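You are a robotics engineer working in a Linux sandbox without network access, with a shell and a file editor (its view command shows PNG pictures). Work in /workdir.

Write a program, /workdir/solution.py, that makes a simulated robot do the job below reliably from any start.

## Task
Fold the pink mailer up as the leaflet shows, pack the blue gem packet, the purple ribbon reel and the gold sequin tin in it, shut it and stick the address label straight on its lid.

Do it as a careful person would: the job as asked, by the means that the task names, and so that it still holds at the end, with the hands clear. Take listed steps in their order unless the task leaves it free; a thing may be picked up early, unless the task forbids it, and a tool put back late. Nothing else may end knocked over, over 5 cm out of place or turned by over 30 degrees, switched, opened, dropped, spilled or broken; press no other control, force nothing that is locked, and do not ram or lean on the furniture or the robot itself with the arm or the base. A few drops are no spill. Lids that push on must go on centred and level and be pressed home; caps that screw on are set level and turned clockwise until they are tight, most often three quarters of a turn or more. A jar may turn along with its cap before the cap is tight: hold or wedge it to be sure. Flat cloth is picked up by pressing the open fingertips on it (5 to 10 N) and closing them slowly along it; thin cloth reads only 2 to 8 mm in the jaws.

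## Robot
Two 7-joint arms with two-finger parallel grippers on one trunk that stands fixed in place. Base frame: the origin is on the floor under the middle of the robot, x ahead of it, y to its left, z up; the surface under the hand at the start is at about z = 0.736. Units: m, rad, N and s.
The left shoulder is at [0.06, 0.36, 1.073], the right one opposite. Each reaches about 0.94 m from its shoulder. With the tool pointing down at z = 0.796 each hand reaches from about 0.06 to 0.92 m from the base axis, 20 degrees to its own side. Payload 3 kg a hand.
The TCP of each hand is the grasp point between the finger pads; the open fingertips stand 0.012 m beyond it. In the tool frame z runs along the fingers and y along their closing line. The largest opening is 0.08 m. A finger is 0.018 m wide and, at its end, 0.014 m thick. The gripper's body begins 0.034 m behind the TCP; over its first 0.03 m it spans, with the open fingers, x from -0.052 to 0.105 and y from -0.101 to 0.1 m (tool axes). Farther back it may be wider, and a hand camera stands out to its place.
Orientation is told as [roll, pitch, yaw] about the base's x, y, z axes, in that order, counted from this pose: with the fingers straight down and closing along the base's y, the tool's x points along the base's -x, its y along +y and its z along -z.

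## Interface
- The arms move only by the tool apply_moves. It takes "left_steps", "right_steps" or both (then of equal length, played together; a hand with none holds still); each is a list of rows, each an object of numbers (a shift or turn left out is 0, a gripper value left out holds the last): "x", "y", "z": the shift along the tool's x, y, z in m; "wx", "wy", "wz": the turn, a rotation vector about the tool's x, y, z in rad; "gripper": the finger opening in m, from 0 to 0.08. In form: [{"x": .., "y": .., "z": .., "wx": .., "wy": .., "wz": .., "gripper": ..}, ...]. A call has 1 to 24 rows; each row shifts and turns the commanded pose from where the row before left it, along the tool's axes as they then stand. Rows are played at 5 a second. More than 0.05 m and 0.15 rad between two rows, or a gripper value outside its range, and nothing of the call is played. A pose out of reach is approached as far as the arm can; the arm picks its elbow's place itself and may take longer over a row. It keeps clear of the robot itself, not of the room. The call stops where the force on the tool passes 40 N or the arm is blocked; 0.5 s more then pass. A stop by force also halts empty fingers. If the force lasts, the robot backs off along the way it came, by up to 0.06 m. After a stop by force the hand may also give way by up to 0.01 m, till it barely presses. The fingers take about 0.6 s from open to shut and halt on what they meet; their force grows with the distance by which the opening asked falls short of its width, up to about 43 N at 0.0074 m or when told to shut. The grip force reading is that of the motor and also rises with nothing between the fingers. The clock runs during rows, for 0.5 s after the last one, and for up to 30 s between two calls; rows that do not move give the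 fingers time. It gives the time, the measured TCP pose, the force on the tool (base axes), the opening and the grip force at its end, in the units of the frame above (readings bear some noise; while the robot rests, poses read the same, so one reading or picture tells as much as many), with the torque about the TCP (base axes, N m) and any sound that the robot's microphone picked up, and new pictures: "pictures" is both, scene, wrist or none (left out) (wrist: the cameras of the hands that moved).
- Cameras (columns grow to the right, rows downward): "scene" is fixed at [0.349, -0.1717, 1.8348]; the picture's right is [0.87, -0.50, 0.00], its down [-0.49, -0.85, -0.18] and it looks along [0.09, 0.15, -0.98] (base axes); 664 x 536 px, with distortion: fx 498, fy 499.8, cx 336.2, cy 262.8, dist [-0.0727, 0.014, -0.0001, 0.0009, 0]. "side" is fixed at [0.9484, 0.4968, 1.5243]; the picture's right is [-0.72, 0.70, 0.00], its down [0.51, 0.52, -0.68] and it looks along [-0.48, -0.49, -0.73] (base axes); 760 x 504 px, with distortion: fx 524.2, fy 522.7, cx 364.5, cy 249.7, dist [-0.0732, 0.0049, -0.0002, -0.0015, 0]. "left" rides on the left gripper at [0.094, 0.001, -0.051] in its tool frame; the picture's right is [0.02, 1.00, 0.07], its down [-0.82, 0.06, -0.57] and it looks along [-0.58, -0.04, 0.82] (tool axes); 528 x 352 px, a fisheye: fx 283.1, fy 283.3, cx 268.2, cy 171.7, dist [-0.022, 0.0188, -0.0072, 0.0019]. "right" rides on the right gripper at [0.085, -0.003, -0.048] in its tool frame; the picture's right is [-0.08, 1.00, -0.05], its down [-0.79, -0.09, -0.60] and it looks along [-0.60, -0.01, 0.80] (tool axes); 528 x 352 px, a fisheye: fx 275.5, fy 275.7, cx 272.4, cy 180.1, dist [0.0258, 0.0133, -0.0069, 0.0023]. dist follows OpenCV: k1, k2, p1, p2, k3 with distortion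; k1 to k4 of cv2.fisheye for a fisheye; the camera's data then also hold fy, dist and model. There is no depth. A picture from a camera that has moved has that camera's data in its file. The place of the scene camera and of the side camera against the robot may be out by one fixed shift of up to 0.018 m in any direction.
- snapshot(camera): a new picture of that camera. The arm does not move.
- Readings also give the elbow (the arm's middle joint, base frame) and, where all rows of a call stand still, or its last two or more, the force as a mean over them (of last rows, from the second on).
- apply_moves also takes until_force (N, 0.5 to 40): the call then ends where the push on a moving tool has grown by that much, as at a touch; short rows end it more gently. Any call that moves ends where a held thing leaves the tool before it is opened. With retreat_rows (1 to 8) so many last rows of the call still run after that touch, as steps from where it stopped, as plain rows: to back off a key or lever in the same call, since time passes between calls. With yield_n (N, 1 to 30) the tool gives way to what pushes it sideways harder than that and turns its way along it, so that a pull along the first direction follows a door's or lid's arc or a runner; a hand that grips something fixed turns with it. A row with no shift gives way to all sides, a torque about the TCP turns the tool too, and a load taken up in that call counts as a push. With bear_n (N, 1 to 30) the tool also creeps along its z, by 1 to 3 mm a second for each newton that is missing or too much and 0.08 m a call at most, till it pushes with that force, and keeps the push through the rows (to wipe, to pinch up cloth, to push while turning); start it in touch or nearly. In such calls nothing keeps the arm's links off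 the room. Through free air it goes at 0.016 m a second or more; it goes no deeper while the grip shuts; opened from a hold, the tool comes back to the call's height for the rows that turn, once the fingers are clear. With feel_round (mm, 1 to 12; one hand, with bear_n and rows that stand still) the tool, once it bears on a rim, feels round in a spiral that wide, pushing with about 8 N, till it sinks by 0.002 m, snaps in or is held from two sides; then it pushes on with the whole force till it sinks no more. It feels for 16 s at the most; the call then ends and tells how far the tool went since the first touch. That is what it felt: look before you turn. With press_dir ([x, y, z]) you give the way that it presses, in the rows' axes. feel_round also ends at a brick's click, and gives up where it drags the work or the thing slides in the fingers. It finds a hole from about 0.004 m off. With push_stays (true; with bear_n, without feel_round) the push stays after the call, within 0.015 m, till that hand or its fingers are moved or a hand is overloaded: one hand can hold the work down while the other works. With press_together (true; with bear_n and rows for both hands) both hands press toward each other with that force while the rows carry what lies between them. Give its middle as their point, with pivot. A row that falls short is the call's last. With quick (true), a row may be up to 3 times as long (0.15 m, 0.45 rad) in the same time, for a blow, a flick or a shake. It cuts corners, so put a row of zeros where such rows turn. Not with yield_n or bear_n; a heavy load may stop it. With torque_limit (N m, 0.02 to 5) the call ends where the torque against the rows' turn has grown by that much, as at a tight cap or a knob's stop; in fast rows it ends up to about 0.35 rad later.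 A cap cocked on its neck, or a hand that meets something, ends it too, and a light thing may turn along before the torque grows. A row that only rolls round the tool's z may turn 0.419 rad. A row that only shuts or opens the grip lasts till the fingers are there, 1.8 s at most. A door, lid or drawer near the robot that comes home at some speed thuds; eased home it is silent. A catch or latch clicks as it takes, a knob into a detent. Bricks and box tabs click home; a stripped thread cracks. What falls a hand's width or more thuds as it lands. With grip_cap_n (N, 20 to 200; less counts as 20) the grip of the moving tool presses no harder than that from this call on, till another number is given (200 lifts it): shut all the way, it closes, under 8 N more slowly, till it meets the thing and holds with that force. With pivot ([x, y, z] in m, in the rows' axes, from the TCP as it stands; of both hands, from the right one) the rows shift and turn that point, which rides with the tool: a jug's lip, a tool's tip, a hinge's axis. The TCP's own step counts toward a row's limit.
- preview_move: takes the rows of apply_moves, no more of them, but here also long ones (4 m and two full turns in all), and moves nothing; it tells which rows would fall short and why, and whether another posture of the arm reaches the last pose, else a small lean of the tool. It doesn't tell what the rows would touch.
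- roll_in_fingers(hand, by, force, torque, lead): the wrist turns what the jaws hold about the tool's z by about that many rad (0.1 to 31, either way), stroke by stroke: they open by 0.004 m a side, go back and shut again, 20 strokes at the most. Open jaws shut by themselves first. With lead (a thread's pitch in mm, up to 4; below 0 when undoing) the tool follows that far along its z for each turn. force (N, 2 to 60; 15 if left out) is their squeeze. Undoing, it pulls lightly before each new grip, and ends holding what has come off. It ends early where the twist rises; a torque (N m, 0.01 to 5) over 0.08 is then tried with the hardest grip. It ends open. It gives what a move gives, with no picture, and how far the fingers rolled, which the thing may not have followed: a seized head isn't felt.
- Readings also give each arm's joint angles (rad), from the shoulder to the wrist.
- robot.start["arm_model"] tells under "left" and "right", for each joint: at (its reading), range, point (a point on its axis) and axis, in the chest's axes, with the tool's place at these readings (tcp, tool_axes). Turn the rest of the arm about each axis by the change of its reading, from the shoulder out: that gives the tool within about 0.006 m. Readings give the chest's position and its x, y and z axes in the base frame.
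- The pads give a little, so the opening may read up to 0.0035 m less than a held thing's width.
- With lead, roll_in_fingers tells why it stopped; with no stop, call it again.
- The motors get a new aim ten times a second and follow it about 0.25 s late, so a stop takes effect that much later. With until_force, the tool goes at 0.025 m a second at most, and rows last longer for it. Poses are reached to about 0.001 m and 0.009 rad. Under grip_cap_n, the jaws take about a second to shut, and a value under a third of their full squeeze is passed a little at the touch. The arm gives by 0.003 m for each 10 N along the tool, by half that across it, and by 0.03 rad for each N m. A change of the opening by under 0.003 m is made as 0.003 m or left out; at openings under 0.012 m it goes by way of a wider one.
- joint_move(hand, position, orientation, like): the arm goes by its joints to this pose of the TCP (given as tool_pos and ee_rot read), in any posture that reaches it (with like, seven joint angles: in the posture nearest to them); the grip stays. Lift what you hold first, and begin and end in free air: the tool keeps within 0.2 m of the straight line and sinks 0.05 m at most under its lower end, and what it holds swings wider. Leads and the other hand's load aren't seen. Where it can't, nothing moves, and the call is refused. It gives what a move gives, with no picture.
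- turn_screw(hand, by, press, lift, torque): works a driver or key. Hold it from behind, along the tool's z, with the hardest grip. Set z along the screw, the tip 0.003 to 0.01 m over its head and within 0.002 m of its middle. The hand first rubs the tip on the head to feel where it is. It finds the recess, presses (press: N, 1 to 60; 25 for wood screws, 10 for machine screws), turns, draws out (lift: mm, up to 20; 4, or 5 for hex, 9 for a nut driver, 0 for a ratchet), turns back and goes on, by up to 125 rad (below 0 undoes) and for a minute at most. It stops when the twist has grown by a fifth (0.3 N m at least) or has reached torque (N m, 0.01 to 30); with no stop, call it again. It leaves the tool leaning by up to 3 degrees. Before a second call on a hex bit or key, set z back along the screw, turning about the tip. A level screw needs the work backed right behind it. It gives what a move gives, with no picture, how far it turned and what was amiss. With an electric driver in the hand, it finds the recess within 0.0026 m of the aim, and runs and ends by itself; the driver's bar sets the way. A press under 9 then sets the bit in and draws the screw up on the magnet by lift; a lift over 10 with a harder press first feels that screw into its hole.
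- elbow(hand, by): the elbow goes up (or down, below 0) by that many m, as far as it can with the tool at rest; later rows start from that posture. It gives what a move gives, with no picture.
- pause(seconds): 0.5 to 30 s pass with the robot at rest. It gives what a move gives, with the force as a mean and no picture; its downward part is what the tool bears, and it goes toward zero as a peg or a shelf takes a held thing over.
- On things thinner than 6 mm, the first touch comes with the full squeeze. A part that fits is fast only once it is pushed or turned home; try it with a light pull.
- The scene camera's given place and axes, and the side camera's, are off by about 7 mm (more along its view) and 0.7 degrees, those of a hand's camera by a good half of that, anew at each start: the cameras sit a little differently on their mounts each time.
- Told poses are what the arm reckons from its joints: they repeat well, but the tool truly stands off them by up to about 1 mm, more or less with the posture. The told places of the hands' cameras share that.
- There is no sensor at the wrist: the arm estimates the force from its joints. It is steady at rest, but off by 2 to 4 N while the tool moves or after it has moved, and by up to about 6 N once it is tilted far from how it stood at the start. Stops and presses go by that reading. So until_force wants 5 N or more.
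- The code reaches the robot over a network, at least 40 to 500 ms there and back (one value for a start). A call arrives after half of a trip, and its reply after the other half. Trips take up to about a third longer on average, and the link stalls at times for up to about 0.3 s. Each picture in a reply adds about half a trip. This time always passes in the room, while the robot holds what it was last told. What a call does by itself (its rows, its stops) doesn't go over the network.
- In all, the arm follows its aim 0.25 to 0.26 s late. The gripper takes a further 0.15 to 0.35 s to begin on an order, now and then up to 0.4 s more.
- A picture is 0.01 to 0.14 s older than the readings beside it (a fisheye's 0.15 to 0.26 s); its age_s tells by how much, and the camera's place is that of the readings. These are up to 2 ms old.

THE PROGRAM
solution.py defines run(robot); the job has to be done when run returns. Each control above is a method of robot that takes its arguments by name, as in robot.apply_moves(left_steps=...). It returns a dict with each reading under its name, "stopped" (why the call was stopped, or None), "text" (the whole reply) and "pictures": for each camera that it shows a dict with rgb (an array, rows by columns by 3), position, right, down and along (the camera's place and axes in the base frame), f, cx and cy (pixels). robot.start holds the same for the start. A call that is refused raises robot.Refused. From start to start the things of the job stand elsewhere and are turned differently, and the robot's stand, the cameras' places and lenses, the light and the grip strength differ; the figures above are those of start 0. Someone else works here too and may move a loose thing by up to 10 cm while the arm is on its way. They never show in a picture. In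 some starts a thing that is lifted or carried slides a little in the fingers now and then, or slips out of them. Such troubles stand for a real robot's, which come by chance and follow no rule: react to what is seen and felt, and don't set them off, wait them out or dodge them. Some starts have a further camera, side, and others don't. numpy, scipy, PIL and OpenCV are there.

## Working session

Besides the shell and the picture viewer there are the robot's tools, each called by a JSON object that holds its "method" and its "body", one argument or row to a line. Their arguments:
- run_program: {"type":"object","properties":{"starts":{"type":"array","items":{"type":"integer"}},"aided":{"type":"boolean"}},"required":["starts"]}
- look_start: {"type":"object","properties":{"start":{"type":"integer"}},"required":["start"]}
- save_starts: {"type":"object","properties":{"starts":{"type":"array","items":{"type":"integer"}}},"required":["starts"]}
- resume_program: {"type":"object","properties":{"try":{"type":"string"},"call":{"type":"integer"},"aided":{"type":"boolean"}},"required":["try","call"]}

Start 0 reads:
time: 0.0
left_tool_pos: [0.5438, 0.2581, 1.038]
left_ee_rot: [0.0, 0.0, 0.0]
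left_ft_force: [0.0, 0.0, 0.0]
left_wrist_torque: [0.0, 0.0, 0.0]
left_gripper_width: 0.08
left_gripper_force: 0.1
left_joint angles: [0.101, -0.12, 0.105, 2.299, 0.016, 0.962, 0.195]
left_elbow: [0.1019, 0.3471, 1.397]
right_tool_pos: [0.5243, -0.1955, 0.9734]
right_ee_rot: [0.0, 0.002, -0.002]
right_ft_force: [0.0, 0.0, 0.0]
right_wrist_torque: [0.0, 0.0, 0.0]
right_gripper_width: 0.08
right_gripper_force: 0.0
right_joint angles: [0.197, -0.03, 0.143, 2.379, 0.007, 0.794, 0.337]
right_elbow: [0.1291, -0.3338, 1.3911]
chest position: [-0.0001, 0.0001, 1.0729]
chest axes: [[1.0, 0.0, 0.0], [0.0, 1.0, 0.0], [0.0, 0.0, 1.0]]
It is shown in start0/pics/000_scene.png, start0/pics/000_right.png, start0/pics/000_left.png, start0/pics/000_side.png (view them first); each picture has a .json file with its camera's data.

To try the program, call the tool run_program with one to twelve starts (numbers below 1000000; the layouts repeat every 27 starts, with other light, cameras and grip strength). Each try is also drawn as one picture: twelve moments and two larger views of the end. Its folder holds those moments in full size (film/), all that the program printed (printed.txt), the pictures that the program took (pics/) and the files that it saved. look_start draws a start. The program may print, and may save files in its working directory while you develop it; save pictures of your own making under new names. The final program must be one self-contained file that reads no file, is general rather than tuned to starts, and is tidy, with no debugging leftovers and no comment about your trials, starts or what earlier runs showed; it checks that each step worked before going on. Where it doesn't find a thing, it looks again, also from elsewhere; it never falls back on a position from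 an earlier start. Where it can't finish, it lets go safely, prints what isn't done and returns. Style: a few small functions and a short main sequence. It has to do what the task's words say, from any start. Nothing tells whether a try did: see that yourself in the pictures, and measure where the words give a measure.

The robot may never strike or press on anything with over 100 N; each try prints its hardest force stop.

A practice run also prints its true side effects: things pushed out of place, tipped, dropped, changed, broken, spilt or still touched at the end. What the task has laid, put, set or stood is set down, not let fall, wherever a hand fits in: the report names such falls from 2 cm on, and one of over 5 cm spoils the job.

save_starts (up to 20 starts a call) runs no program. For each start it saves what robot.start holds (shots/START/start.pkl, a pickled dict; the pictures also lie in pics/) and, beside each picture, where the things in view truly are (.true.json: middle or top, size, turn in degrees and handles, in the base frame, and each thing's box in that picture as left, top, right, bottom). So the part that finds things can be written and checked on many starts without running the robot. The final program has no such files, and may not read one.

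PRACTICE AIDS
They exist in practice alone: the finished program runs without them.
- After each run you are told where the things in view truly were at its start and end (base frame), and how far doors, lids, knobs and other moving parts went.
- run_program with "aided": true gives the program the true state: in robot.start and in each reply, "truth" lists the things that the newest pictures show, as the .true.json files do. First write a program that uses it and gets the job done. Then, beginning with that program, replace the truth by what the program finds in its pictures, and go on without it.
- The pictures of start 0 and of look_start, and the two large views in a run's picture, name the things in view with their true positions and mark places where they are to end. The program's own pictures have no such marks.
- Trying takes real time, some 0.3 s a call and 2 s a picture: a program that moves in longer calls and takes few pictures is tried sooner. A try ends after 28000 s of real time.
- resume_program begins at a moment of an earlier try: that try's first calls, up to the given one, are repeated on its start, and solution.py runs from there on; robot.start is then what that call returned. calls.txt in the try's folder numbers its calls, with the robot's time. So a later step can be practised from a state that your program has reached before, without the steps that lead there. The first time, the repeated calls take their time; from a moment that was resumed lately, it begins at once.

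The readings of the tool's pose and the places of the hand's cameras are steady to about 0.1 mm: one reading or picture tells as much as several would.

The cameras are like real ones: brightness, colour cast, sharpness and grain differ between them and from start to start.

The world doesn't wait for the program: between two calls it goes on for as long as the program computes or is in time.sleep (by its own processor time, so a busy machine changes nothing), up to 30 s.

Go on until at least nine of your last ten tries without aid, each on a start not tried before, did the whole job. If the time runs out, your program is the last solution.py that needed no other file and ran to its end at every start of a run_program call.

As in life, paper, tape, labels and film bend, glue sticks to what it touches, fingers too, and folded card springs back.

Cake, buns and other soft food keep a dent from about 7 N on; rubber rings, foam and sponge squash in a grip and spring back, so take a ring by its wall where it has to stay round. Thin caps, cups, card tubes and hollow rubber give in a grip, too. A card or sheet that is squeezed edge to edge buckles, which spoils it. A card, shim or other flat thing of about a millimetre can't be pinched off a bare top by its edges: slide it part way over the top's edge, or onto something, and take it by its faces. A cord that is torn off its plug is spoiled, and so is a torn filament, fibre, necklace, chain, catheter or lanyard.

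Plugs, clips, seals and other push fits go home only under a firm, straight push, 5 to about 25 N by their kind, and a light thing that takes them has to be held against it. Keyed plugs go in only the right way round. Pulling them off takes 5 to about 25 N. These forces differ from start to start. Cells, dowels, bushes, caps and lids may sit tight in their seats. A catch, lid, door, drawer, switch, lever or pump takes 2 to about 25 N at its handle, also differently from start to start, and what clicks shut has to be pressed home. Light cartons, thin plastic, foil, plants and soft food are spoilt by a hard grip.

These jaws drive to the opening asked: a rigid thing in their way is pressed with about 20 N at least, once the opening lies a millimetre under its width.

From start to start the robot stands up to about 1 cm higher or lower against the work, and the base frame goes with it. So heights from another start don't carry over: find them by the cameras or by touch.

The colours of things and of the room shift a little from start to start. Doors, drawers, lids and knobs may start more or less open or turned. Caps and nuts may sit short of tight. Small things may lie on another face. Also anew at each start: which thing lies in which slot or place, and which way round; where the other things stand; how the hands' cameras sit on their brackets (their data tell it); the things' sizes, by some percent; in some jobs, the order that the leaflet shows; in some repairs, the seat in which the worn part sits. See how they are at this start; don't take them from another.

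```bash
cd /workdir; ls -laR . | head -50; cat start0/pics/*.json; nproc; free -g; python3 -c "import cv2, scipy, numpy; print(cv2.__version__, scipy.__version__, numpy.__version__)"; pip list 2>/dev/null | head -50
```

```text
.:
total 16
drwxr-xr-x  4 agent agent 4096 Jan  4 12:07 .
drwxr-xr-x 22 root  root  4096 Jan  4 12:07 ..
drwxr-xr-x  2 agent agent 4096 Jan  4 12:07 pics
drwxr-xr-x  3 agent agent 4096 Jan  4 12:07 start0

./pics:
total 8
drwxr-xr-x 2 agent agent 4096 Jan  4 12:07 .
drwxr-xr-x 4 agent agent 4096 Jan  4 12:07 ..

./start0:
total 12
drwxr-xr-x 3 agent agent 4096 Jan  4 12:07 .
drwxr-xr-x 4 agent agent 4096 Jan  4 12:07 ..
drwxr-xr-x 2 agent agent 4096 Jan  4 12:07 pics

./start0/pics:
total 1556
drwxr-xr-x 2 agent agent   4096 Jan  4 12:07 .
drwxr-xr-x 3 agent agent   4096 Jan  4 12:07 ..
-rw-r--r-- 1 agent agent    275 Jan  1  1970 000_left.json
-rw-r--r-- 1 agent agent 248347 Jan  1  1970 000_left.png
-rw-r--r-- 1 agent agent    275 Jan  1  1970 000_right.json
-rw-r--r-- 1 agent agent 222229 Jan  1  1970 000_right.png
-rw-r--r-- 1 agent agent    275 Jan  1  1970 000_scene.json
-rw-r--r-- 1 agent agent 547186 Jan  1  1970 000_scene.png
-rw-r--r-- 1 agent agent    277 Jan  1  1970 000_side.json
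-rw-r--r-- 1 agent agent 543992 Jan  1  1970 000_side.png
{"position": [0.4501, 0.2587, 1.0894], "right": [-0.0224, 0.9974, -0.0681], "down": [0.8161, 0.0576, 0.575], "along": [0.5775, -0.0427, -0.8153], "f": 283.1, "cx": 268.2, "cy": 171.7, "fy": 283.3, "dist": [-0.022, 0.0188, -0.0072, 0.0019], "model": "fisheye", "age_s": 0.213}{"position": [0.4389, -0.1986, 1.0224], "right": [0.0851, 0.9952, 0.0478], "down": [0.7942, -0.0968, 0.5999], "along": [0.6017, -0.013, -0.7987], "f": 275.5, "cx": 272.4, "cy": 180.1, "fy": 275.7, "dist": [0.0258, 0.0133, -0.0069, 0.0023], "model": "fisheye", "age_s": 0.183}{"position": [0.349, -0.1717, 1.8348], "right": [0.8654, -0.5011, 0.0], "down": [-0.493, -0.8515, -0.1786], "along": [0.0895, 0.1546, -0.9839], "f": 498.0, "cx": 336.2, "cy": 262.8, "fy": 499.8, "dist": [-0.0727, 0.014, -0.0001, 0.0009, 0], "model": "radial", "age_s": 0.033}{"position": [0.9484, 0.4968, 1.5243], "right": [-0.7168, 0.6973, 0.0], "down": [0.5093, 0.5236, -0.683], "along": [-0.4762, -0.4895, -0.7304], "f": 524.2, "cx": 364.5, "cy": 249.7, "fy": 522.7, "dist": [-0.0732, 0.0049, -0.0002, -0.0015, 0], "model": "radial", "age_s": 0.031}2
               total        used        free      shared  buff/cache   available
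Mem:               3           0           3           0           0           3
Swap:              0           0           0
4.12.0 1.16.1 2.3.5
```

View /workdir/start0/pics/000_scene.png

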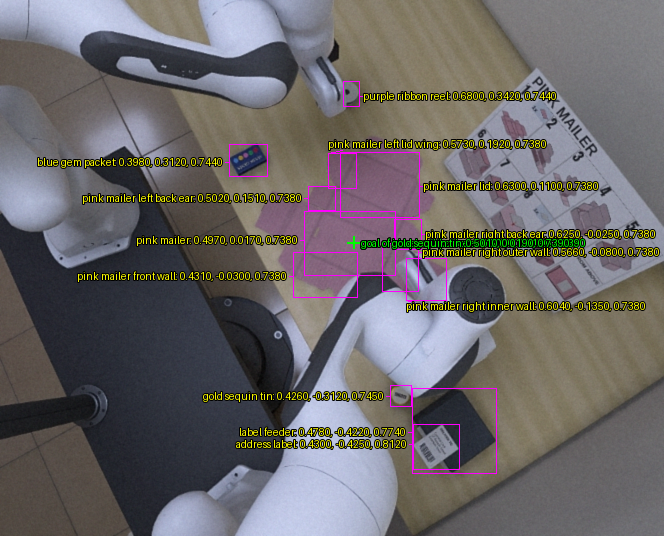

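View /workdir/start0/pics/000_right.png

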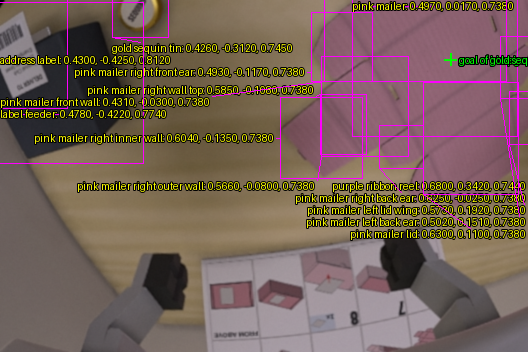

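View /workdir/start0/pics/000_left.png

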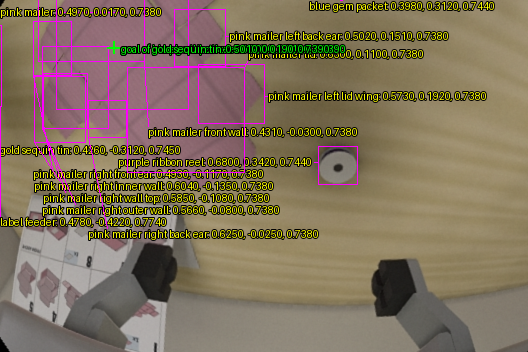

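View /workdir/start0/pics/000_side.png

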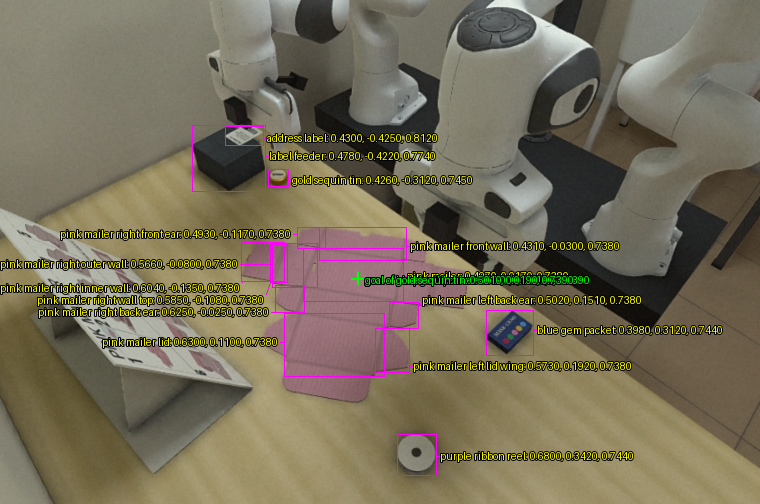

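{"method": "save_starts", "body": {
  "starts": [0,1,2,3,4,5,6,7,8,9,10,11,12,13]
}}

```text
shots/0: start.pkl, pics/000_scene.true.json, pics/000_right.true.json, pics/000_left.true.json, pics/000_side.true.json
shots/1: start.pkl, pics/000_scene.true.json, pics/000_right.true.json, pics/000_left.true.json, pics/000_side.true.json
shots/2: start.pkl, pics/000_scene.true.json, pics/000_right.true.json, pics/000_left.true.json, pics/000_side.true.json
shots/3: start.pkl, pics/000_scene.true.json, pics/000_right.true.json, pics/000_left.true.json, pics/000_side.true.json
shots/4: start.pkl, pics/000_scene.true.json, pics/000_right.true.json, pics/000_left.true.json, pics/000_side.true.json
shots/5: start.pkl, pics/000_scene.true.json, pics/000_right.true.json, pics/000_left.true.json, pics/000_side.true.json
shots/6: start.pkl, pics/000_scene.true.json, pics/000_right.true.json, pics/000_left.true.json, pics/000_side.true.json
shots/7: start.pkl, pics/000_scene.true.json, pics/000_right.true.json, pics/000_left.true.json, pics/000_side.true.json
shots/8: start.pkl, pics/000_scene.true.json, pics/000_right.true.json, pics/000_left.true.json, pics/000_side.true.json
shots/9: start.pkl, pics/000_scene.true.json, pics/000_right.true.json, pics/000_left.true.json, pics/000_side.true.json
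shots/10: start.pkl, pics/000_scene.true.json, pics/000_right.true.json, pics/000_left.true.json, pics/000_side.true.json
shots/11: start.pkl, pics/000_scene.true.json, pics/000_right.true.json, pics/000_left.true.json, pics/000_side.true.json
shots/12: start.pkl, pics/000_scene.true.json, pics/000_right.true.json, pics/000_left.true.json, pics/000_side.true.json
shots/13: start.pkl, pics/000_scene.true.json, pics/000_right.true.json, pics/000_left.true.json, pics/000_side.true.json
```

```bash
cd /workdir; ls -R shots/0; cat shots/0/pics/000_scene.true.json; echo; cat shots/0/pics/000_side.true.json; python3 -c "
import pickle
s=pickle.load(open('shots/0/start.pkl','rb'))
for k,v in s.items():
    if k=='pictures':
        for c,p in v.items(): print(c,{a:(b if a!='rgb' else b.shape) for a,b in p.items()})
    else: print(k,repr(v))
"
```

```text
shots/0:
pics
start.pkl

shots/0/pics:
000_left.json
000_left.png
000_left.true.json
000_right.json
000_right.png
000_right.true.json
000_scene.json
000_scene.png
000_scene.true.json
000_side.json
000_side.png
000_side.true.json
{"time_s": 0.0, "things": [{"name": "pink mailer", "centre": [0.497, 0.017, 0.738], "size": [0.176, 0.103, 0.003], "yaw": -55.0, "tilt": 0, "foot_top_z": [0.736, 0.739], "box": [304, 211, 395, 275]}, {"name": "blue gem packet", "centre": [0.398, 0.312, 0.744], "size": [0.074, 0.046, 0.016], "yaw": 179.0, "tilt": 0, "foot_top_z": [0.736, 0.752], "box": [229, 144, 267, 176]}, {"name": "pink mailer inside", "top": [0.501, 0.019, 0.739], "size": [0.132, 0.076], "yaw": -55.0}, {"name": "purple ribbon reel", "centre": [0.68, 0.342, 0.744], "size": [0.056, 0.056, 0.015], "yaw": -160.0, "tilt": 0, "foot_top_z": [0.736, 0.752], "box": [343, 81, 359, 106]}, {"name": "gold sequin tin", "centre": [0.426, -0.312,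 0.745], "size": [0.044, 0.044, 0.017], "yaw": 132.0, "tilt": 0, "foot_top_z": [0.736, 0.754], "box": [390, 385, 411, 406]}, {"name": "address label", "centre": [0.43, -0.425, 0.812], "size": [0.056, 0.07, 0.0], "yaw": -87.0, "tilt": 0, "foot_top_z": [0.811, 0.812], "box": [413, 424, 459, 469]}, {"name": "pink mailer right front ear", "centre": [0.493, -0.117, 0.738], "handles": [[0.506, -0.129, 0.738]], "moves": "turns", "axis": [-0.82, -0.57, 0.0], "pivot": [0.478, -0.1, 0.738], "now": -0.0, "shut_open": [90.0, 0.0]}, {"name": "pink mailer right inner wall", "centre": [0.604, -0.135, 0.738], "handles": [[0.617, -0.153, 0.738]], "moves": "turns", "axis": [-0.82, -0.57, 0.0], "pivot": [0.587, -0.111, 0.738], "now": -0.0, "shut_open": [90.0, 0.0], "box": [406, 258, 446, 300]}, {"name": "pink mailer right wall top", "centre": [0.585, -0.108, 0.738], "moves": "turns", "axis": [-0.82, -0.57, 0.0], "pivot": [0.583, -0.105, 0.738], "now": -0.0, "shut_open": [90.0, 0.0]}, {"name": "pink mailer right outer wall", "centre": [0.566, -0.08, 0.738], "moves": "turns", "axis": [-0.82, -0.57, 0.0], "pivot": [0.548, -0.055, 0.738], "now": -0.0, "shut_open": [90.0, 0.0], "box": [382, 243, 418, 291]}, {"name": "pink mailer front wall", "centre": [0.431, -0.03, 0.738], "moves": "turns", "axis": [-0.57, 0.82, 0.0], "pivot": [0.455, -0.012, 0.738], "now": 0.0, "shut_open": [90.0, 0.0], "box": [293, 252, 357, 297]}, {"name": "label feeder", "centre": [0.478, -0.422, 0.774], "size": [0.12, 0.118, 0.075], "yaw": -87.0, "tilt": 0, "foot_top_z": [0.736, 0.811], "box": [412, 388, 496, 473]}, {"name": "pink mailer right back ear", "centre": [0.625, -0.025, 0.738], "handles": [[0.632, -0.041, 0.738]], "moves": "turns", "axis": [-0.82, -0.57, 0.0], "pivot": [0.614, -0.005, 0.738], "now": 0.0, "shut_open":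 [90.0, 0.0], "box": [394, 219, 421, 249]}, {"name": "pink mailer left lid wing", "centre": [0.573, 0.192, 0.738], "handles": [[0.569, 0.215, 0.738]], "moves": "turns", "axis": [0.82, 0.57, 0.0], "pivot": [0.585, 0.172, 0.738], "now": 0.0, "shut_open": [90.0, 0.0], "box": [328, 153, 356, 188]}, {"name": "pink mailer left back ear", "centre": [0.502, 0.151, 0.738], "handles": [[0.489, 0.163, 0.738]], "moves": "turns", "axis": [0.82, 0.57, 0.0], "pivot": [0.516, 0.134, 0.738], "now": 0.0, "shut_open": [90.0, 0.0], "box": [308, 186, 335, 210]}, {"name": "pink mailer lid", "centre": [0.63, 0.11, 0.738], "moves": "turns", "axis": [0.57, -0.82, 0.0], "pivot": [0.59, 0.082, 0.738], "now": -0.0, "shut_open": [90.0, 0.0], "box": [340, 152, 419, 217]}]}
{"time_s": 0.0, "things": [{"name": "pink mailer", "centre": [0.497, 0.017, 0.738], "size": [0.176, 0.103, 0.003], "yaw": -55.0, "tilt": 0, "foot_top_z": [0.736, 0.739], "box": [303, 248, 403, 301]}, {"name": "blue gem packet", "centre": [0.398, 0.312, 0.744], "size": [0.074, 0.046, 0.016], "yaw": 179.0, "tilt": 0, "foot_top_z": [0.736, 0.752], "box": [486, 310, 533, 355]}, {"name": "pink mailer inside", "top": [0.501, 0.019, 0.739], "size": [0.132, 0.076], "yaw": -55.0}, {"name": "purple ribbon reel", "centre": [0.68, 0.342, 0.744], "size": [0.056, 0.056, 0.015], "yaw": -160.0, "tilt": 0, "foot_top_z": [0.736, 0.752], "box": [397, 434, 436, 475]}, {"name": "gold sequin tin", "centre": [0.426, -0.312, 0.745], "size": [0.044, 0.044, 0.017], "yaw": 132.0, "tilt": 0, "foot_top_z": [0.736, 0.754], "box": [268, 169, 288, 186]}, {"name": "address label", "centre": [0.43, -0.425, 0.812], "size": [0.056, 0.07, 0.0], "yaw": -87.0, "tilt": 0, "foot_top_z": [0.811, 0.812], "box": [225, 126, 263, 145]}, {"name": "pink mailer right front ear",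 "centre": [0.493, -0.117, 0.738], "handles": [[0.506, -0.129, 0.738]], "moves": "turns", "axis": [-0.82, -0.57, 0.0], "pivot": [0.478, -0.1, 0.738], "now": -0.0, "shut_open": [90.0, 0.0], "box": [297, 227, 325, 248]}, {"name": "pink mailer right inner wall", "centre": [0.604, -0.135, 0.738], "handles": [[0.617, -0.153, 0.738]], "moves": "turns", "axis": [-0.82, -0.57, 0.0], "pivot": [0.587, -0.111, 0.738], "now": -0.0, "shut_open": [90.0, 0.0], "box": [241, 242, 284, 281]}, {"name": "pink mailer right wall top", "centre": [0.585, -0.108, 0.738], "moves": "turns", "axis": [-0.82, -0.57, 0.0], "pivot": [0.583, -0.105, 0.738], "now": -0.0, "shut_open": [90.0, 0.0], "box": [270, 244, 287, 282]}, {"name": "pink mailer right outer wall", "centre": [0.566, -0.08, 0.738], "moves": "turns", "axis": [-0.82, -0.57, 0.0], "pivot": [0.548, -0.055, 0.738], "now": -0.0, "shut_open": [90.0, 0.0], "box": [272, 243, 317, 287]}, {"name": "pink mailer front wall", "centre": [0.431, -0.03, 0.738], "moves": "turns", "axis": [-0.57, 0.82, 0.0], "pivot": [0.455, -0.012, 0.738], "now": 0.0, "shut_open": [90.0, 0.0], "box": [319, 227, 406, 260]}, {"name": "label feeder", "centre": [0.478, -0.422, 0.774], "size": [0.12, 0.118, 0.075], "yaw": -87.0, "tilt": 0, "foot_top_z": [0.736, 0.811], "box": [192, 125, 265, 191]}, {"name": "pink mailer right back ear", "centre": [0.625, -0.025, 0.738], "handles": [[0.632, -0.041, 0.738]], "moves": "turns", "axis": [-0.82, -0.57, 0.0], "pivot": [0.614, -0.005, 0.738], "now": 0.0, "shut_open": [90.0, 0.0], "box": [275, 285, 304, 312]}, {"name": "pink mailer left lid wing", "centre": [0.573, 0.192, 0.738], "handles": [[0.569, 0.215, 0.738]], "moves": "turns", "axis": [0.82, 0.57, 0.0], "pivot": [0.585, 0.172, 0.738], "now": 0.0, "shut_open": [90.0, 0.0], "box":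 [375, 328, 409, 372]}, {"name": "pink mailer left back ear", "centre": [0.502, 0.151, 0.738], "handles": [[0.489, 0.163, 0.738]], "moves": "turns", "axis": [0.82, 0.57, 0.0], "pivot": [0.516, 0.134, 0.738], "now": 0.0, "shut_open": [90.0, 0.0], "box": [389, 302, 418, 328]}, {"name": "pink mailer lid", "centre": [0.63, 0.11, 0.738], "moves": "turns", "axis": [0.57, -0.82, 0.0], "pivot": [0.59, 0.082, 0.738], "now": -0.0, "shut_open": [90.0, 0.0], "box": [284, 313, 384, 376]}]}stopped None
text 'time: 0.0\nleft_tool_pos: [0.5438, 0.2581, 1.038]\nleft_ee_rot: [0.0, 0.0, 0.0]\nleft_ft_force: [0.0, 0.0, 0.0]\nleft_wrist_torque: [0.0, 0.0, 0.0]\nleft_gripper_width: 0.08\nleft_gripper_force: 0.1\nleft_joint angles: [0.101, -0.12, 0.105, 2.299, 0.016, 0.962, 0.195]\nleft_elbow: [0.1019, 0.3471, 1.397]\nright_tool_pos: [0.5243, -0.1955, 0.9734]\nright_ee_rot: [0.0, 0.002, -0.002]\nright_ft_force: [0.0, 0.0, 0.0]\nright_wrist_torque: [0.0, 0.0, 0.0]\nright_gripper_width: 0.08\nright_gripper_force: 0.0\nright_joint angles: [0.197, -0.03, 0.143, 2.379, 0.007, 0.794, 0.337]\nright_elbow: [0.1291, -0.3338, 1.3911]\nchest position: [-0.0001, 0.0001, 1.0729]\nchest axes: [[1.0, 0.0, 0.0], [0.0, 1.0, 0.0], [0.0, 0.0, 1.0]]'
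time 0.0
left_tool_pos [0.5438, 0.2581, 1.038]
left_ee_rot [0.0, 0.0, 0.0]
left_ft_force [0.0, 0.0, 0.0]
left_wrist_torque [0.0, 0.0, 0.0]
left_gripper_width 0.08
left_gripper_force 0.1
left_joint angles [0.101, -0.12, 0.105, 2.299, 0.016, 0.962, 0.195]
left_elbow [0.1019, 0.3471, 1.397]
right_tool_pos [0.5243, -0.1955, 0.9734]
right_ee_rot [0.0, 0.002, -0.002]
right_ft_force [0.0, 0.0, 0.0]
right_wrist_torque [0.0, 0.0, 0.0]
right_gripper_width 0.08
right_gripper_force 0.0
right_joint angles [0.197, -0.03, 0.143, 2.379, 0.007, 0.794, 0.337]
right_elbow [0.1291, -0.3338, 1.3911]
chest position [-0.0001, 0.0001, 1.0729]
chest axes [[1.0, 0.0, 0.0], [0.0, 1.0, 0.0], [0.0, 0.0, 1.0]]
scene {'position': array([ 0.349 , -0.1717,  1.8348]), 'right': array([ 0.8654, -0.5011,  0.    ]), 'down': array([-0.493 , -0.8515, -0.1786]), 'along': array([ 0.0895,  0.1546, -0.9839]), 'f': 498.0, 'cx': 336.2, 'cy': 262.8, 'fy': 499.8, 'dist': array([-0.0727,  0.014 , -0.0001,  0.0009,  0.    ]), 'model': 'radial', 'age_s': 0.033, 'rgb': (536, 664, 3)}
right {'position': array([ 0.4389, -0.1986,  1.0224]), 'right': array([0.0851, 0.9952, 0.0478]), 'down': array([ 0.7942, -0.0968,  0.5999]), 'along': array([ 0.6017, -0.013 , -0.7987]), 'f': 275.5, 'cx': 272.4, 'cy': 180.1, 'fy': 275.7, 'dist': array([ 0.0258,  0.0133, -0.0069,  0.0023]), 'model': 'fisheye', 'age_s': 0.183, 'rgb': (352, 528, 3)}
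left {'position': array([0.4501, 0.2587, 1.0894]), 'right': array([-0.0224,  0.9974, -0.0681]), 'down': array([0.8161, 0.0576, 0.575 ]), 'along': array([ 0.5775, -0.0427, -0.8153]), 'f': 283.1, 'cx': 268.2, 'cy': 171.7, 'fy': 283.3, 'dist': array([-0.022 ,  0.0188, -0.0072,  0.0019]), 'model': 'fisheye', 'age_s': 0.213, 'rgb': (352, 528, 3)}
side {'position': array([0.9484, 0.4968, 1.5243]), 'right': array([-0.7168,  0.6973,  0.    ]), 'down': array([ 0.5093,  0.5236, -0.683 ]), 'along': array([-0.4762, -0.4895, -0.7304]), 'f': 524.2, 'cx': 364.5, 'cy': 249.7, 'fy': 522.7, 'dist': array([-0.0732,  0.0049, -0.0002, -0.0015,  0.    ]), 'model': 'radial', 'age_s': 0.031, 'rgb': (504, 760, 3)}
arm_model {'left': {'at': [0.10088, -0.12008, 0.10489, 2.2986, 0.01484, 0.9622, 0.196], 'range': [[-2.86234, 2.86234], [-1.72788, 1.72788], [-2.86234, 2.86234], [0.10472, 3.03687], [-2.86234, 2.86234], [-0.57596, 3.12414], [-3.64774, 2.07694]], 'point': [[0.06, 0.36, 0.0], [0.06, 0.36, 0.0], [0.0223, 0.3638, 0.3137], [0.1025, 0.347, 0.3236], [0.4576, 0.2751, 0.1718], [0.4576, 0.2751, 0.1718], [0.5439, 0.2579, 0.0649]], 'axis': [[0.0, 0.0, -1.0], [0.1007, 0.9949, 0.0], [0.1192, -0.0121, -0.9928], [0.2037, 0.979, 0.0126], [-0.8049, 0.1601, 0.5714], [0.1954, 0.9807, 0.0003], [-0.0005, -0.0002, 1.0]], 'slides': [False, False, False, False, False, False, False], 'tcp': [0.544, 0.2579, -0.0351], 'tool_axes': [[-1.0, 0.0006, -0.0005], [0.0006, 1.0, 0.0002], [0.0005, 0.0002, -1.0]]}, 'right': {'at': [0.1974, -0.02967, 0.14277, 2.37836, 0.00716, 0.7943, 0.33667], 'range': [[-2.86234, 2.86234], [-1.72788, 1.72788], [-2.86234, 2.86234], [0.10472, 3.03687], [-2.86234, 2.86234], [-0.57596, 3.12414], [-3.64774, 2.07694]], 'point': [[0.06, -0.36, 0.0], [0.06, -0.36, 0.0], [0.0508, -0.3618, 0.3159], [0.1285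, -0.3343, 0.3183], [0.4412, -0.2246, 0.1075], [0.4412, -0.2246, 0.1075], [0.5241, -0.1956, 0.0003]], 'axis': [[0.0, 0.0, 1.0], [-0.1961, 0.9806, 0.0], [-0.0292, -0.0058, 0.9996], [-0.3336, 0.9427, -0.0042], [0.6724, 0.2348, -0.702], [-0.3289, 0.9444, 0.0009], [-0.0019, 0.0002, -1.0]], 'slides': [False, False, False, False, False, False, False], 'tcp': [0.524, -0.1956, -0.0997], 'tool_axes': [[-1.0, 0.0015, 0.0019], [0.0015, 1.0, 0.0002], [-0.0019, 0.0002, -1.0]]}}
```

{"method": "save_starts", "body": {
  "starts": [14,15,16,17,18,19,20,21,22,23,24,25,26]
}}

```text
shots/14: start.pkl, pics/000_scene.true.json, pics/000_right.true.json, pics/000_left.true.json, pics/000_side.true.json
shots/15: start.pkl, pics/000_scene.true.json, pics/000_right.true.json, pics/000_left.true.json, pics/000_side.true.json
shots/16: start.pkl, pics/000_scene.true.json, pics/000_right.true.json, pics/000_left.true.json, pics/000_side.true.json
shots/17: start.pkl, pics/000_scene.true.json, pics/000_right.true.json, pics/000_left.true.json, pics/000_side.true.json
shots/18: start.pkl, pics/000_scene.true.json, pics/000_right.true.json, pics/000_left.true.json, pics/000_side.true.json
shots/19: start.pkl, pics/000_scene.true.json, pics/000_right.true.json, pics/000_left.true.json, pics/000_side.true.json
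shots/20: start.pkl, pics/000_scene.true.json, pics/000_right.true.json, pics/000_left.true.json, pics/000_side.true.json
shots/21: start.pkl, pics/000_scene.true.json, pics/000_right.true.json, pics/000_left.true.json, pics/000_side.true.json
shots/22: start.pkl, pics/000_scene.true.json, pics/000_right.true.json, pics/000_left.true.json, pics/000_side.true.json
shots/23: start.pkl, pics/000_scene.true.json, pics/000_right.true.json, pics/000_left.true.json, pics/000_side.true.json
shots/24: start.pkl, pics/000_scene.true.json, pics/000_right.true.json, pics/000_left.true.json, pics/000_side.true.json
shots/25: start.pkl, pics/000_scene.true.json, pics/000_right.true.json, pics/000_left.true.json, pics/000_side.true.json
shots/26: start.pkl, pics/000_scene.true.json, pics/000_right.true.json, pics/000_left.true.json, pics/000_side.true.json
```

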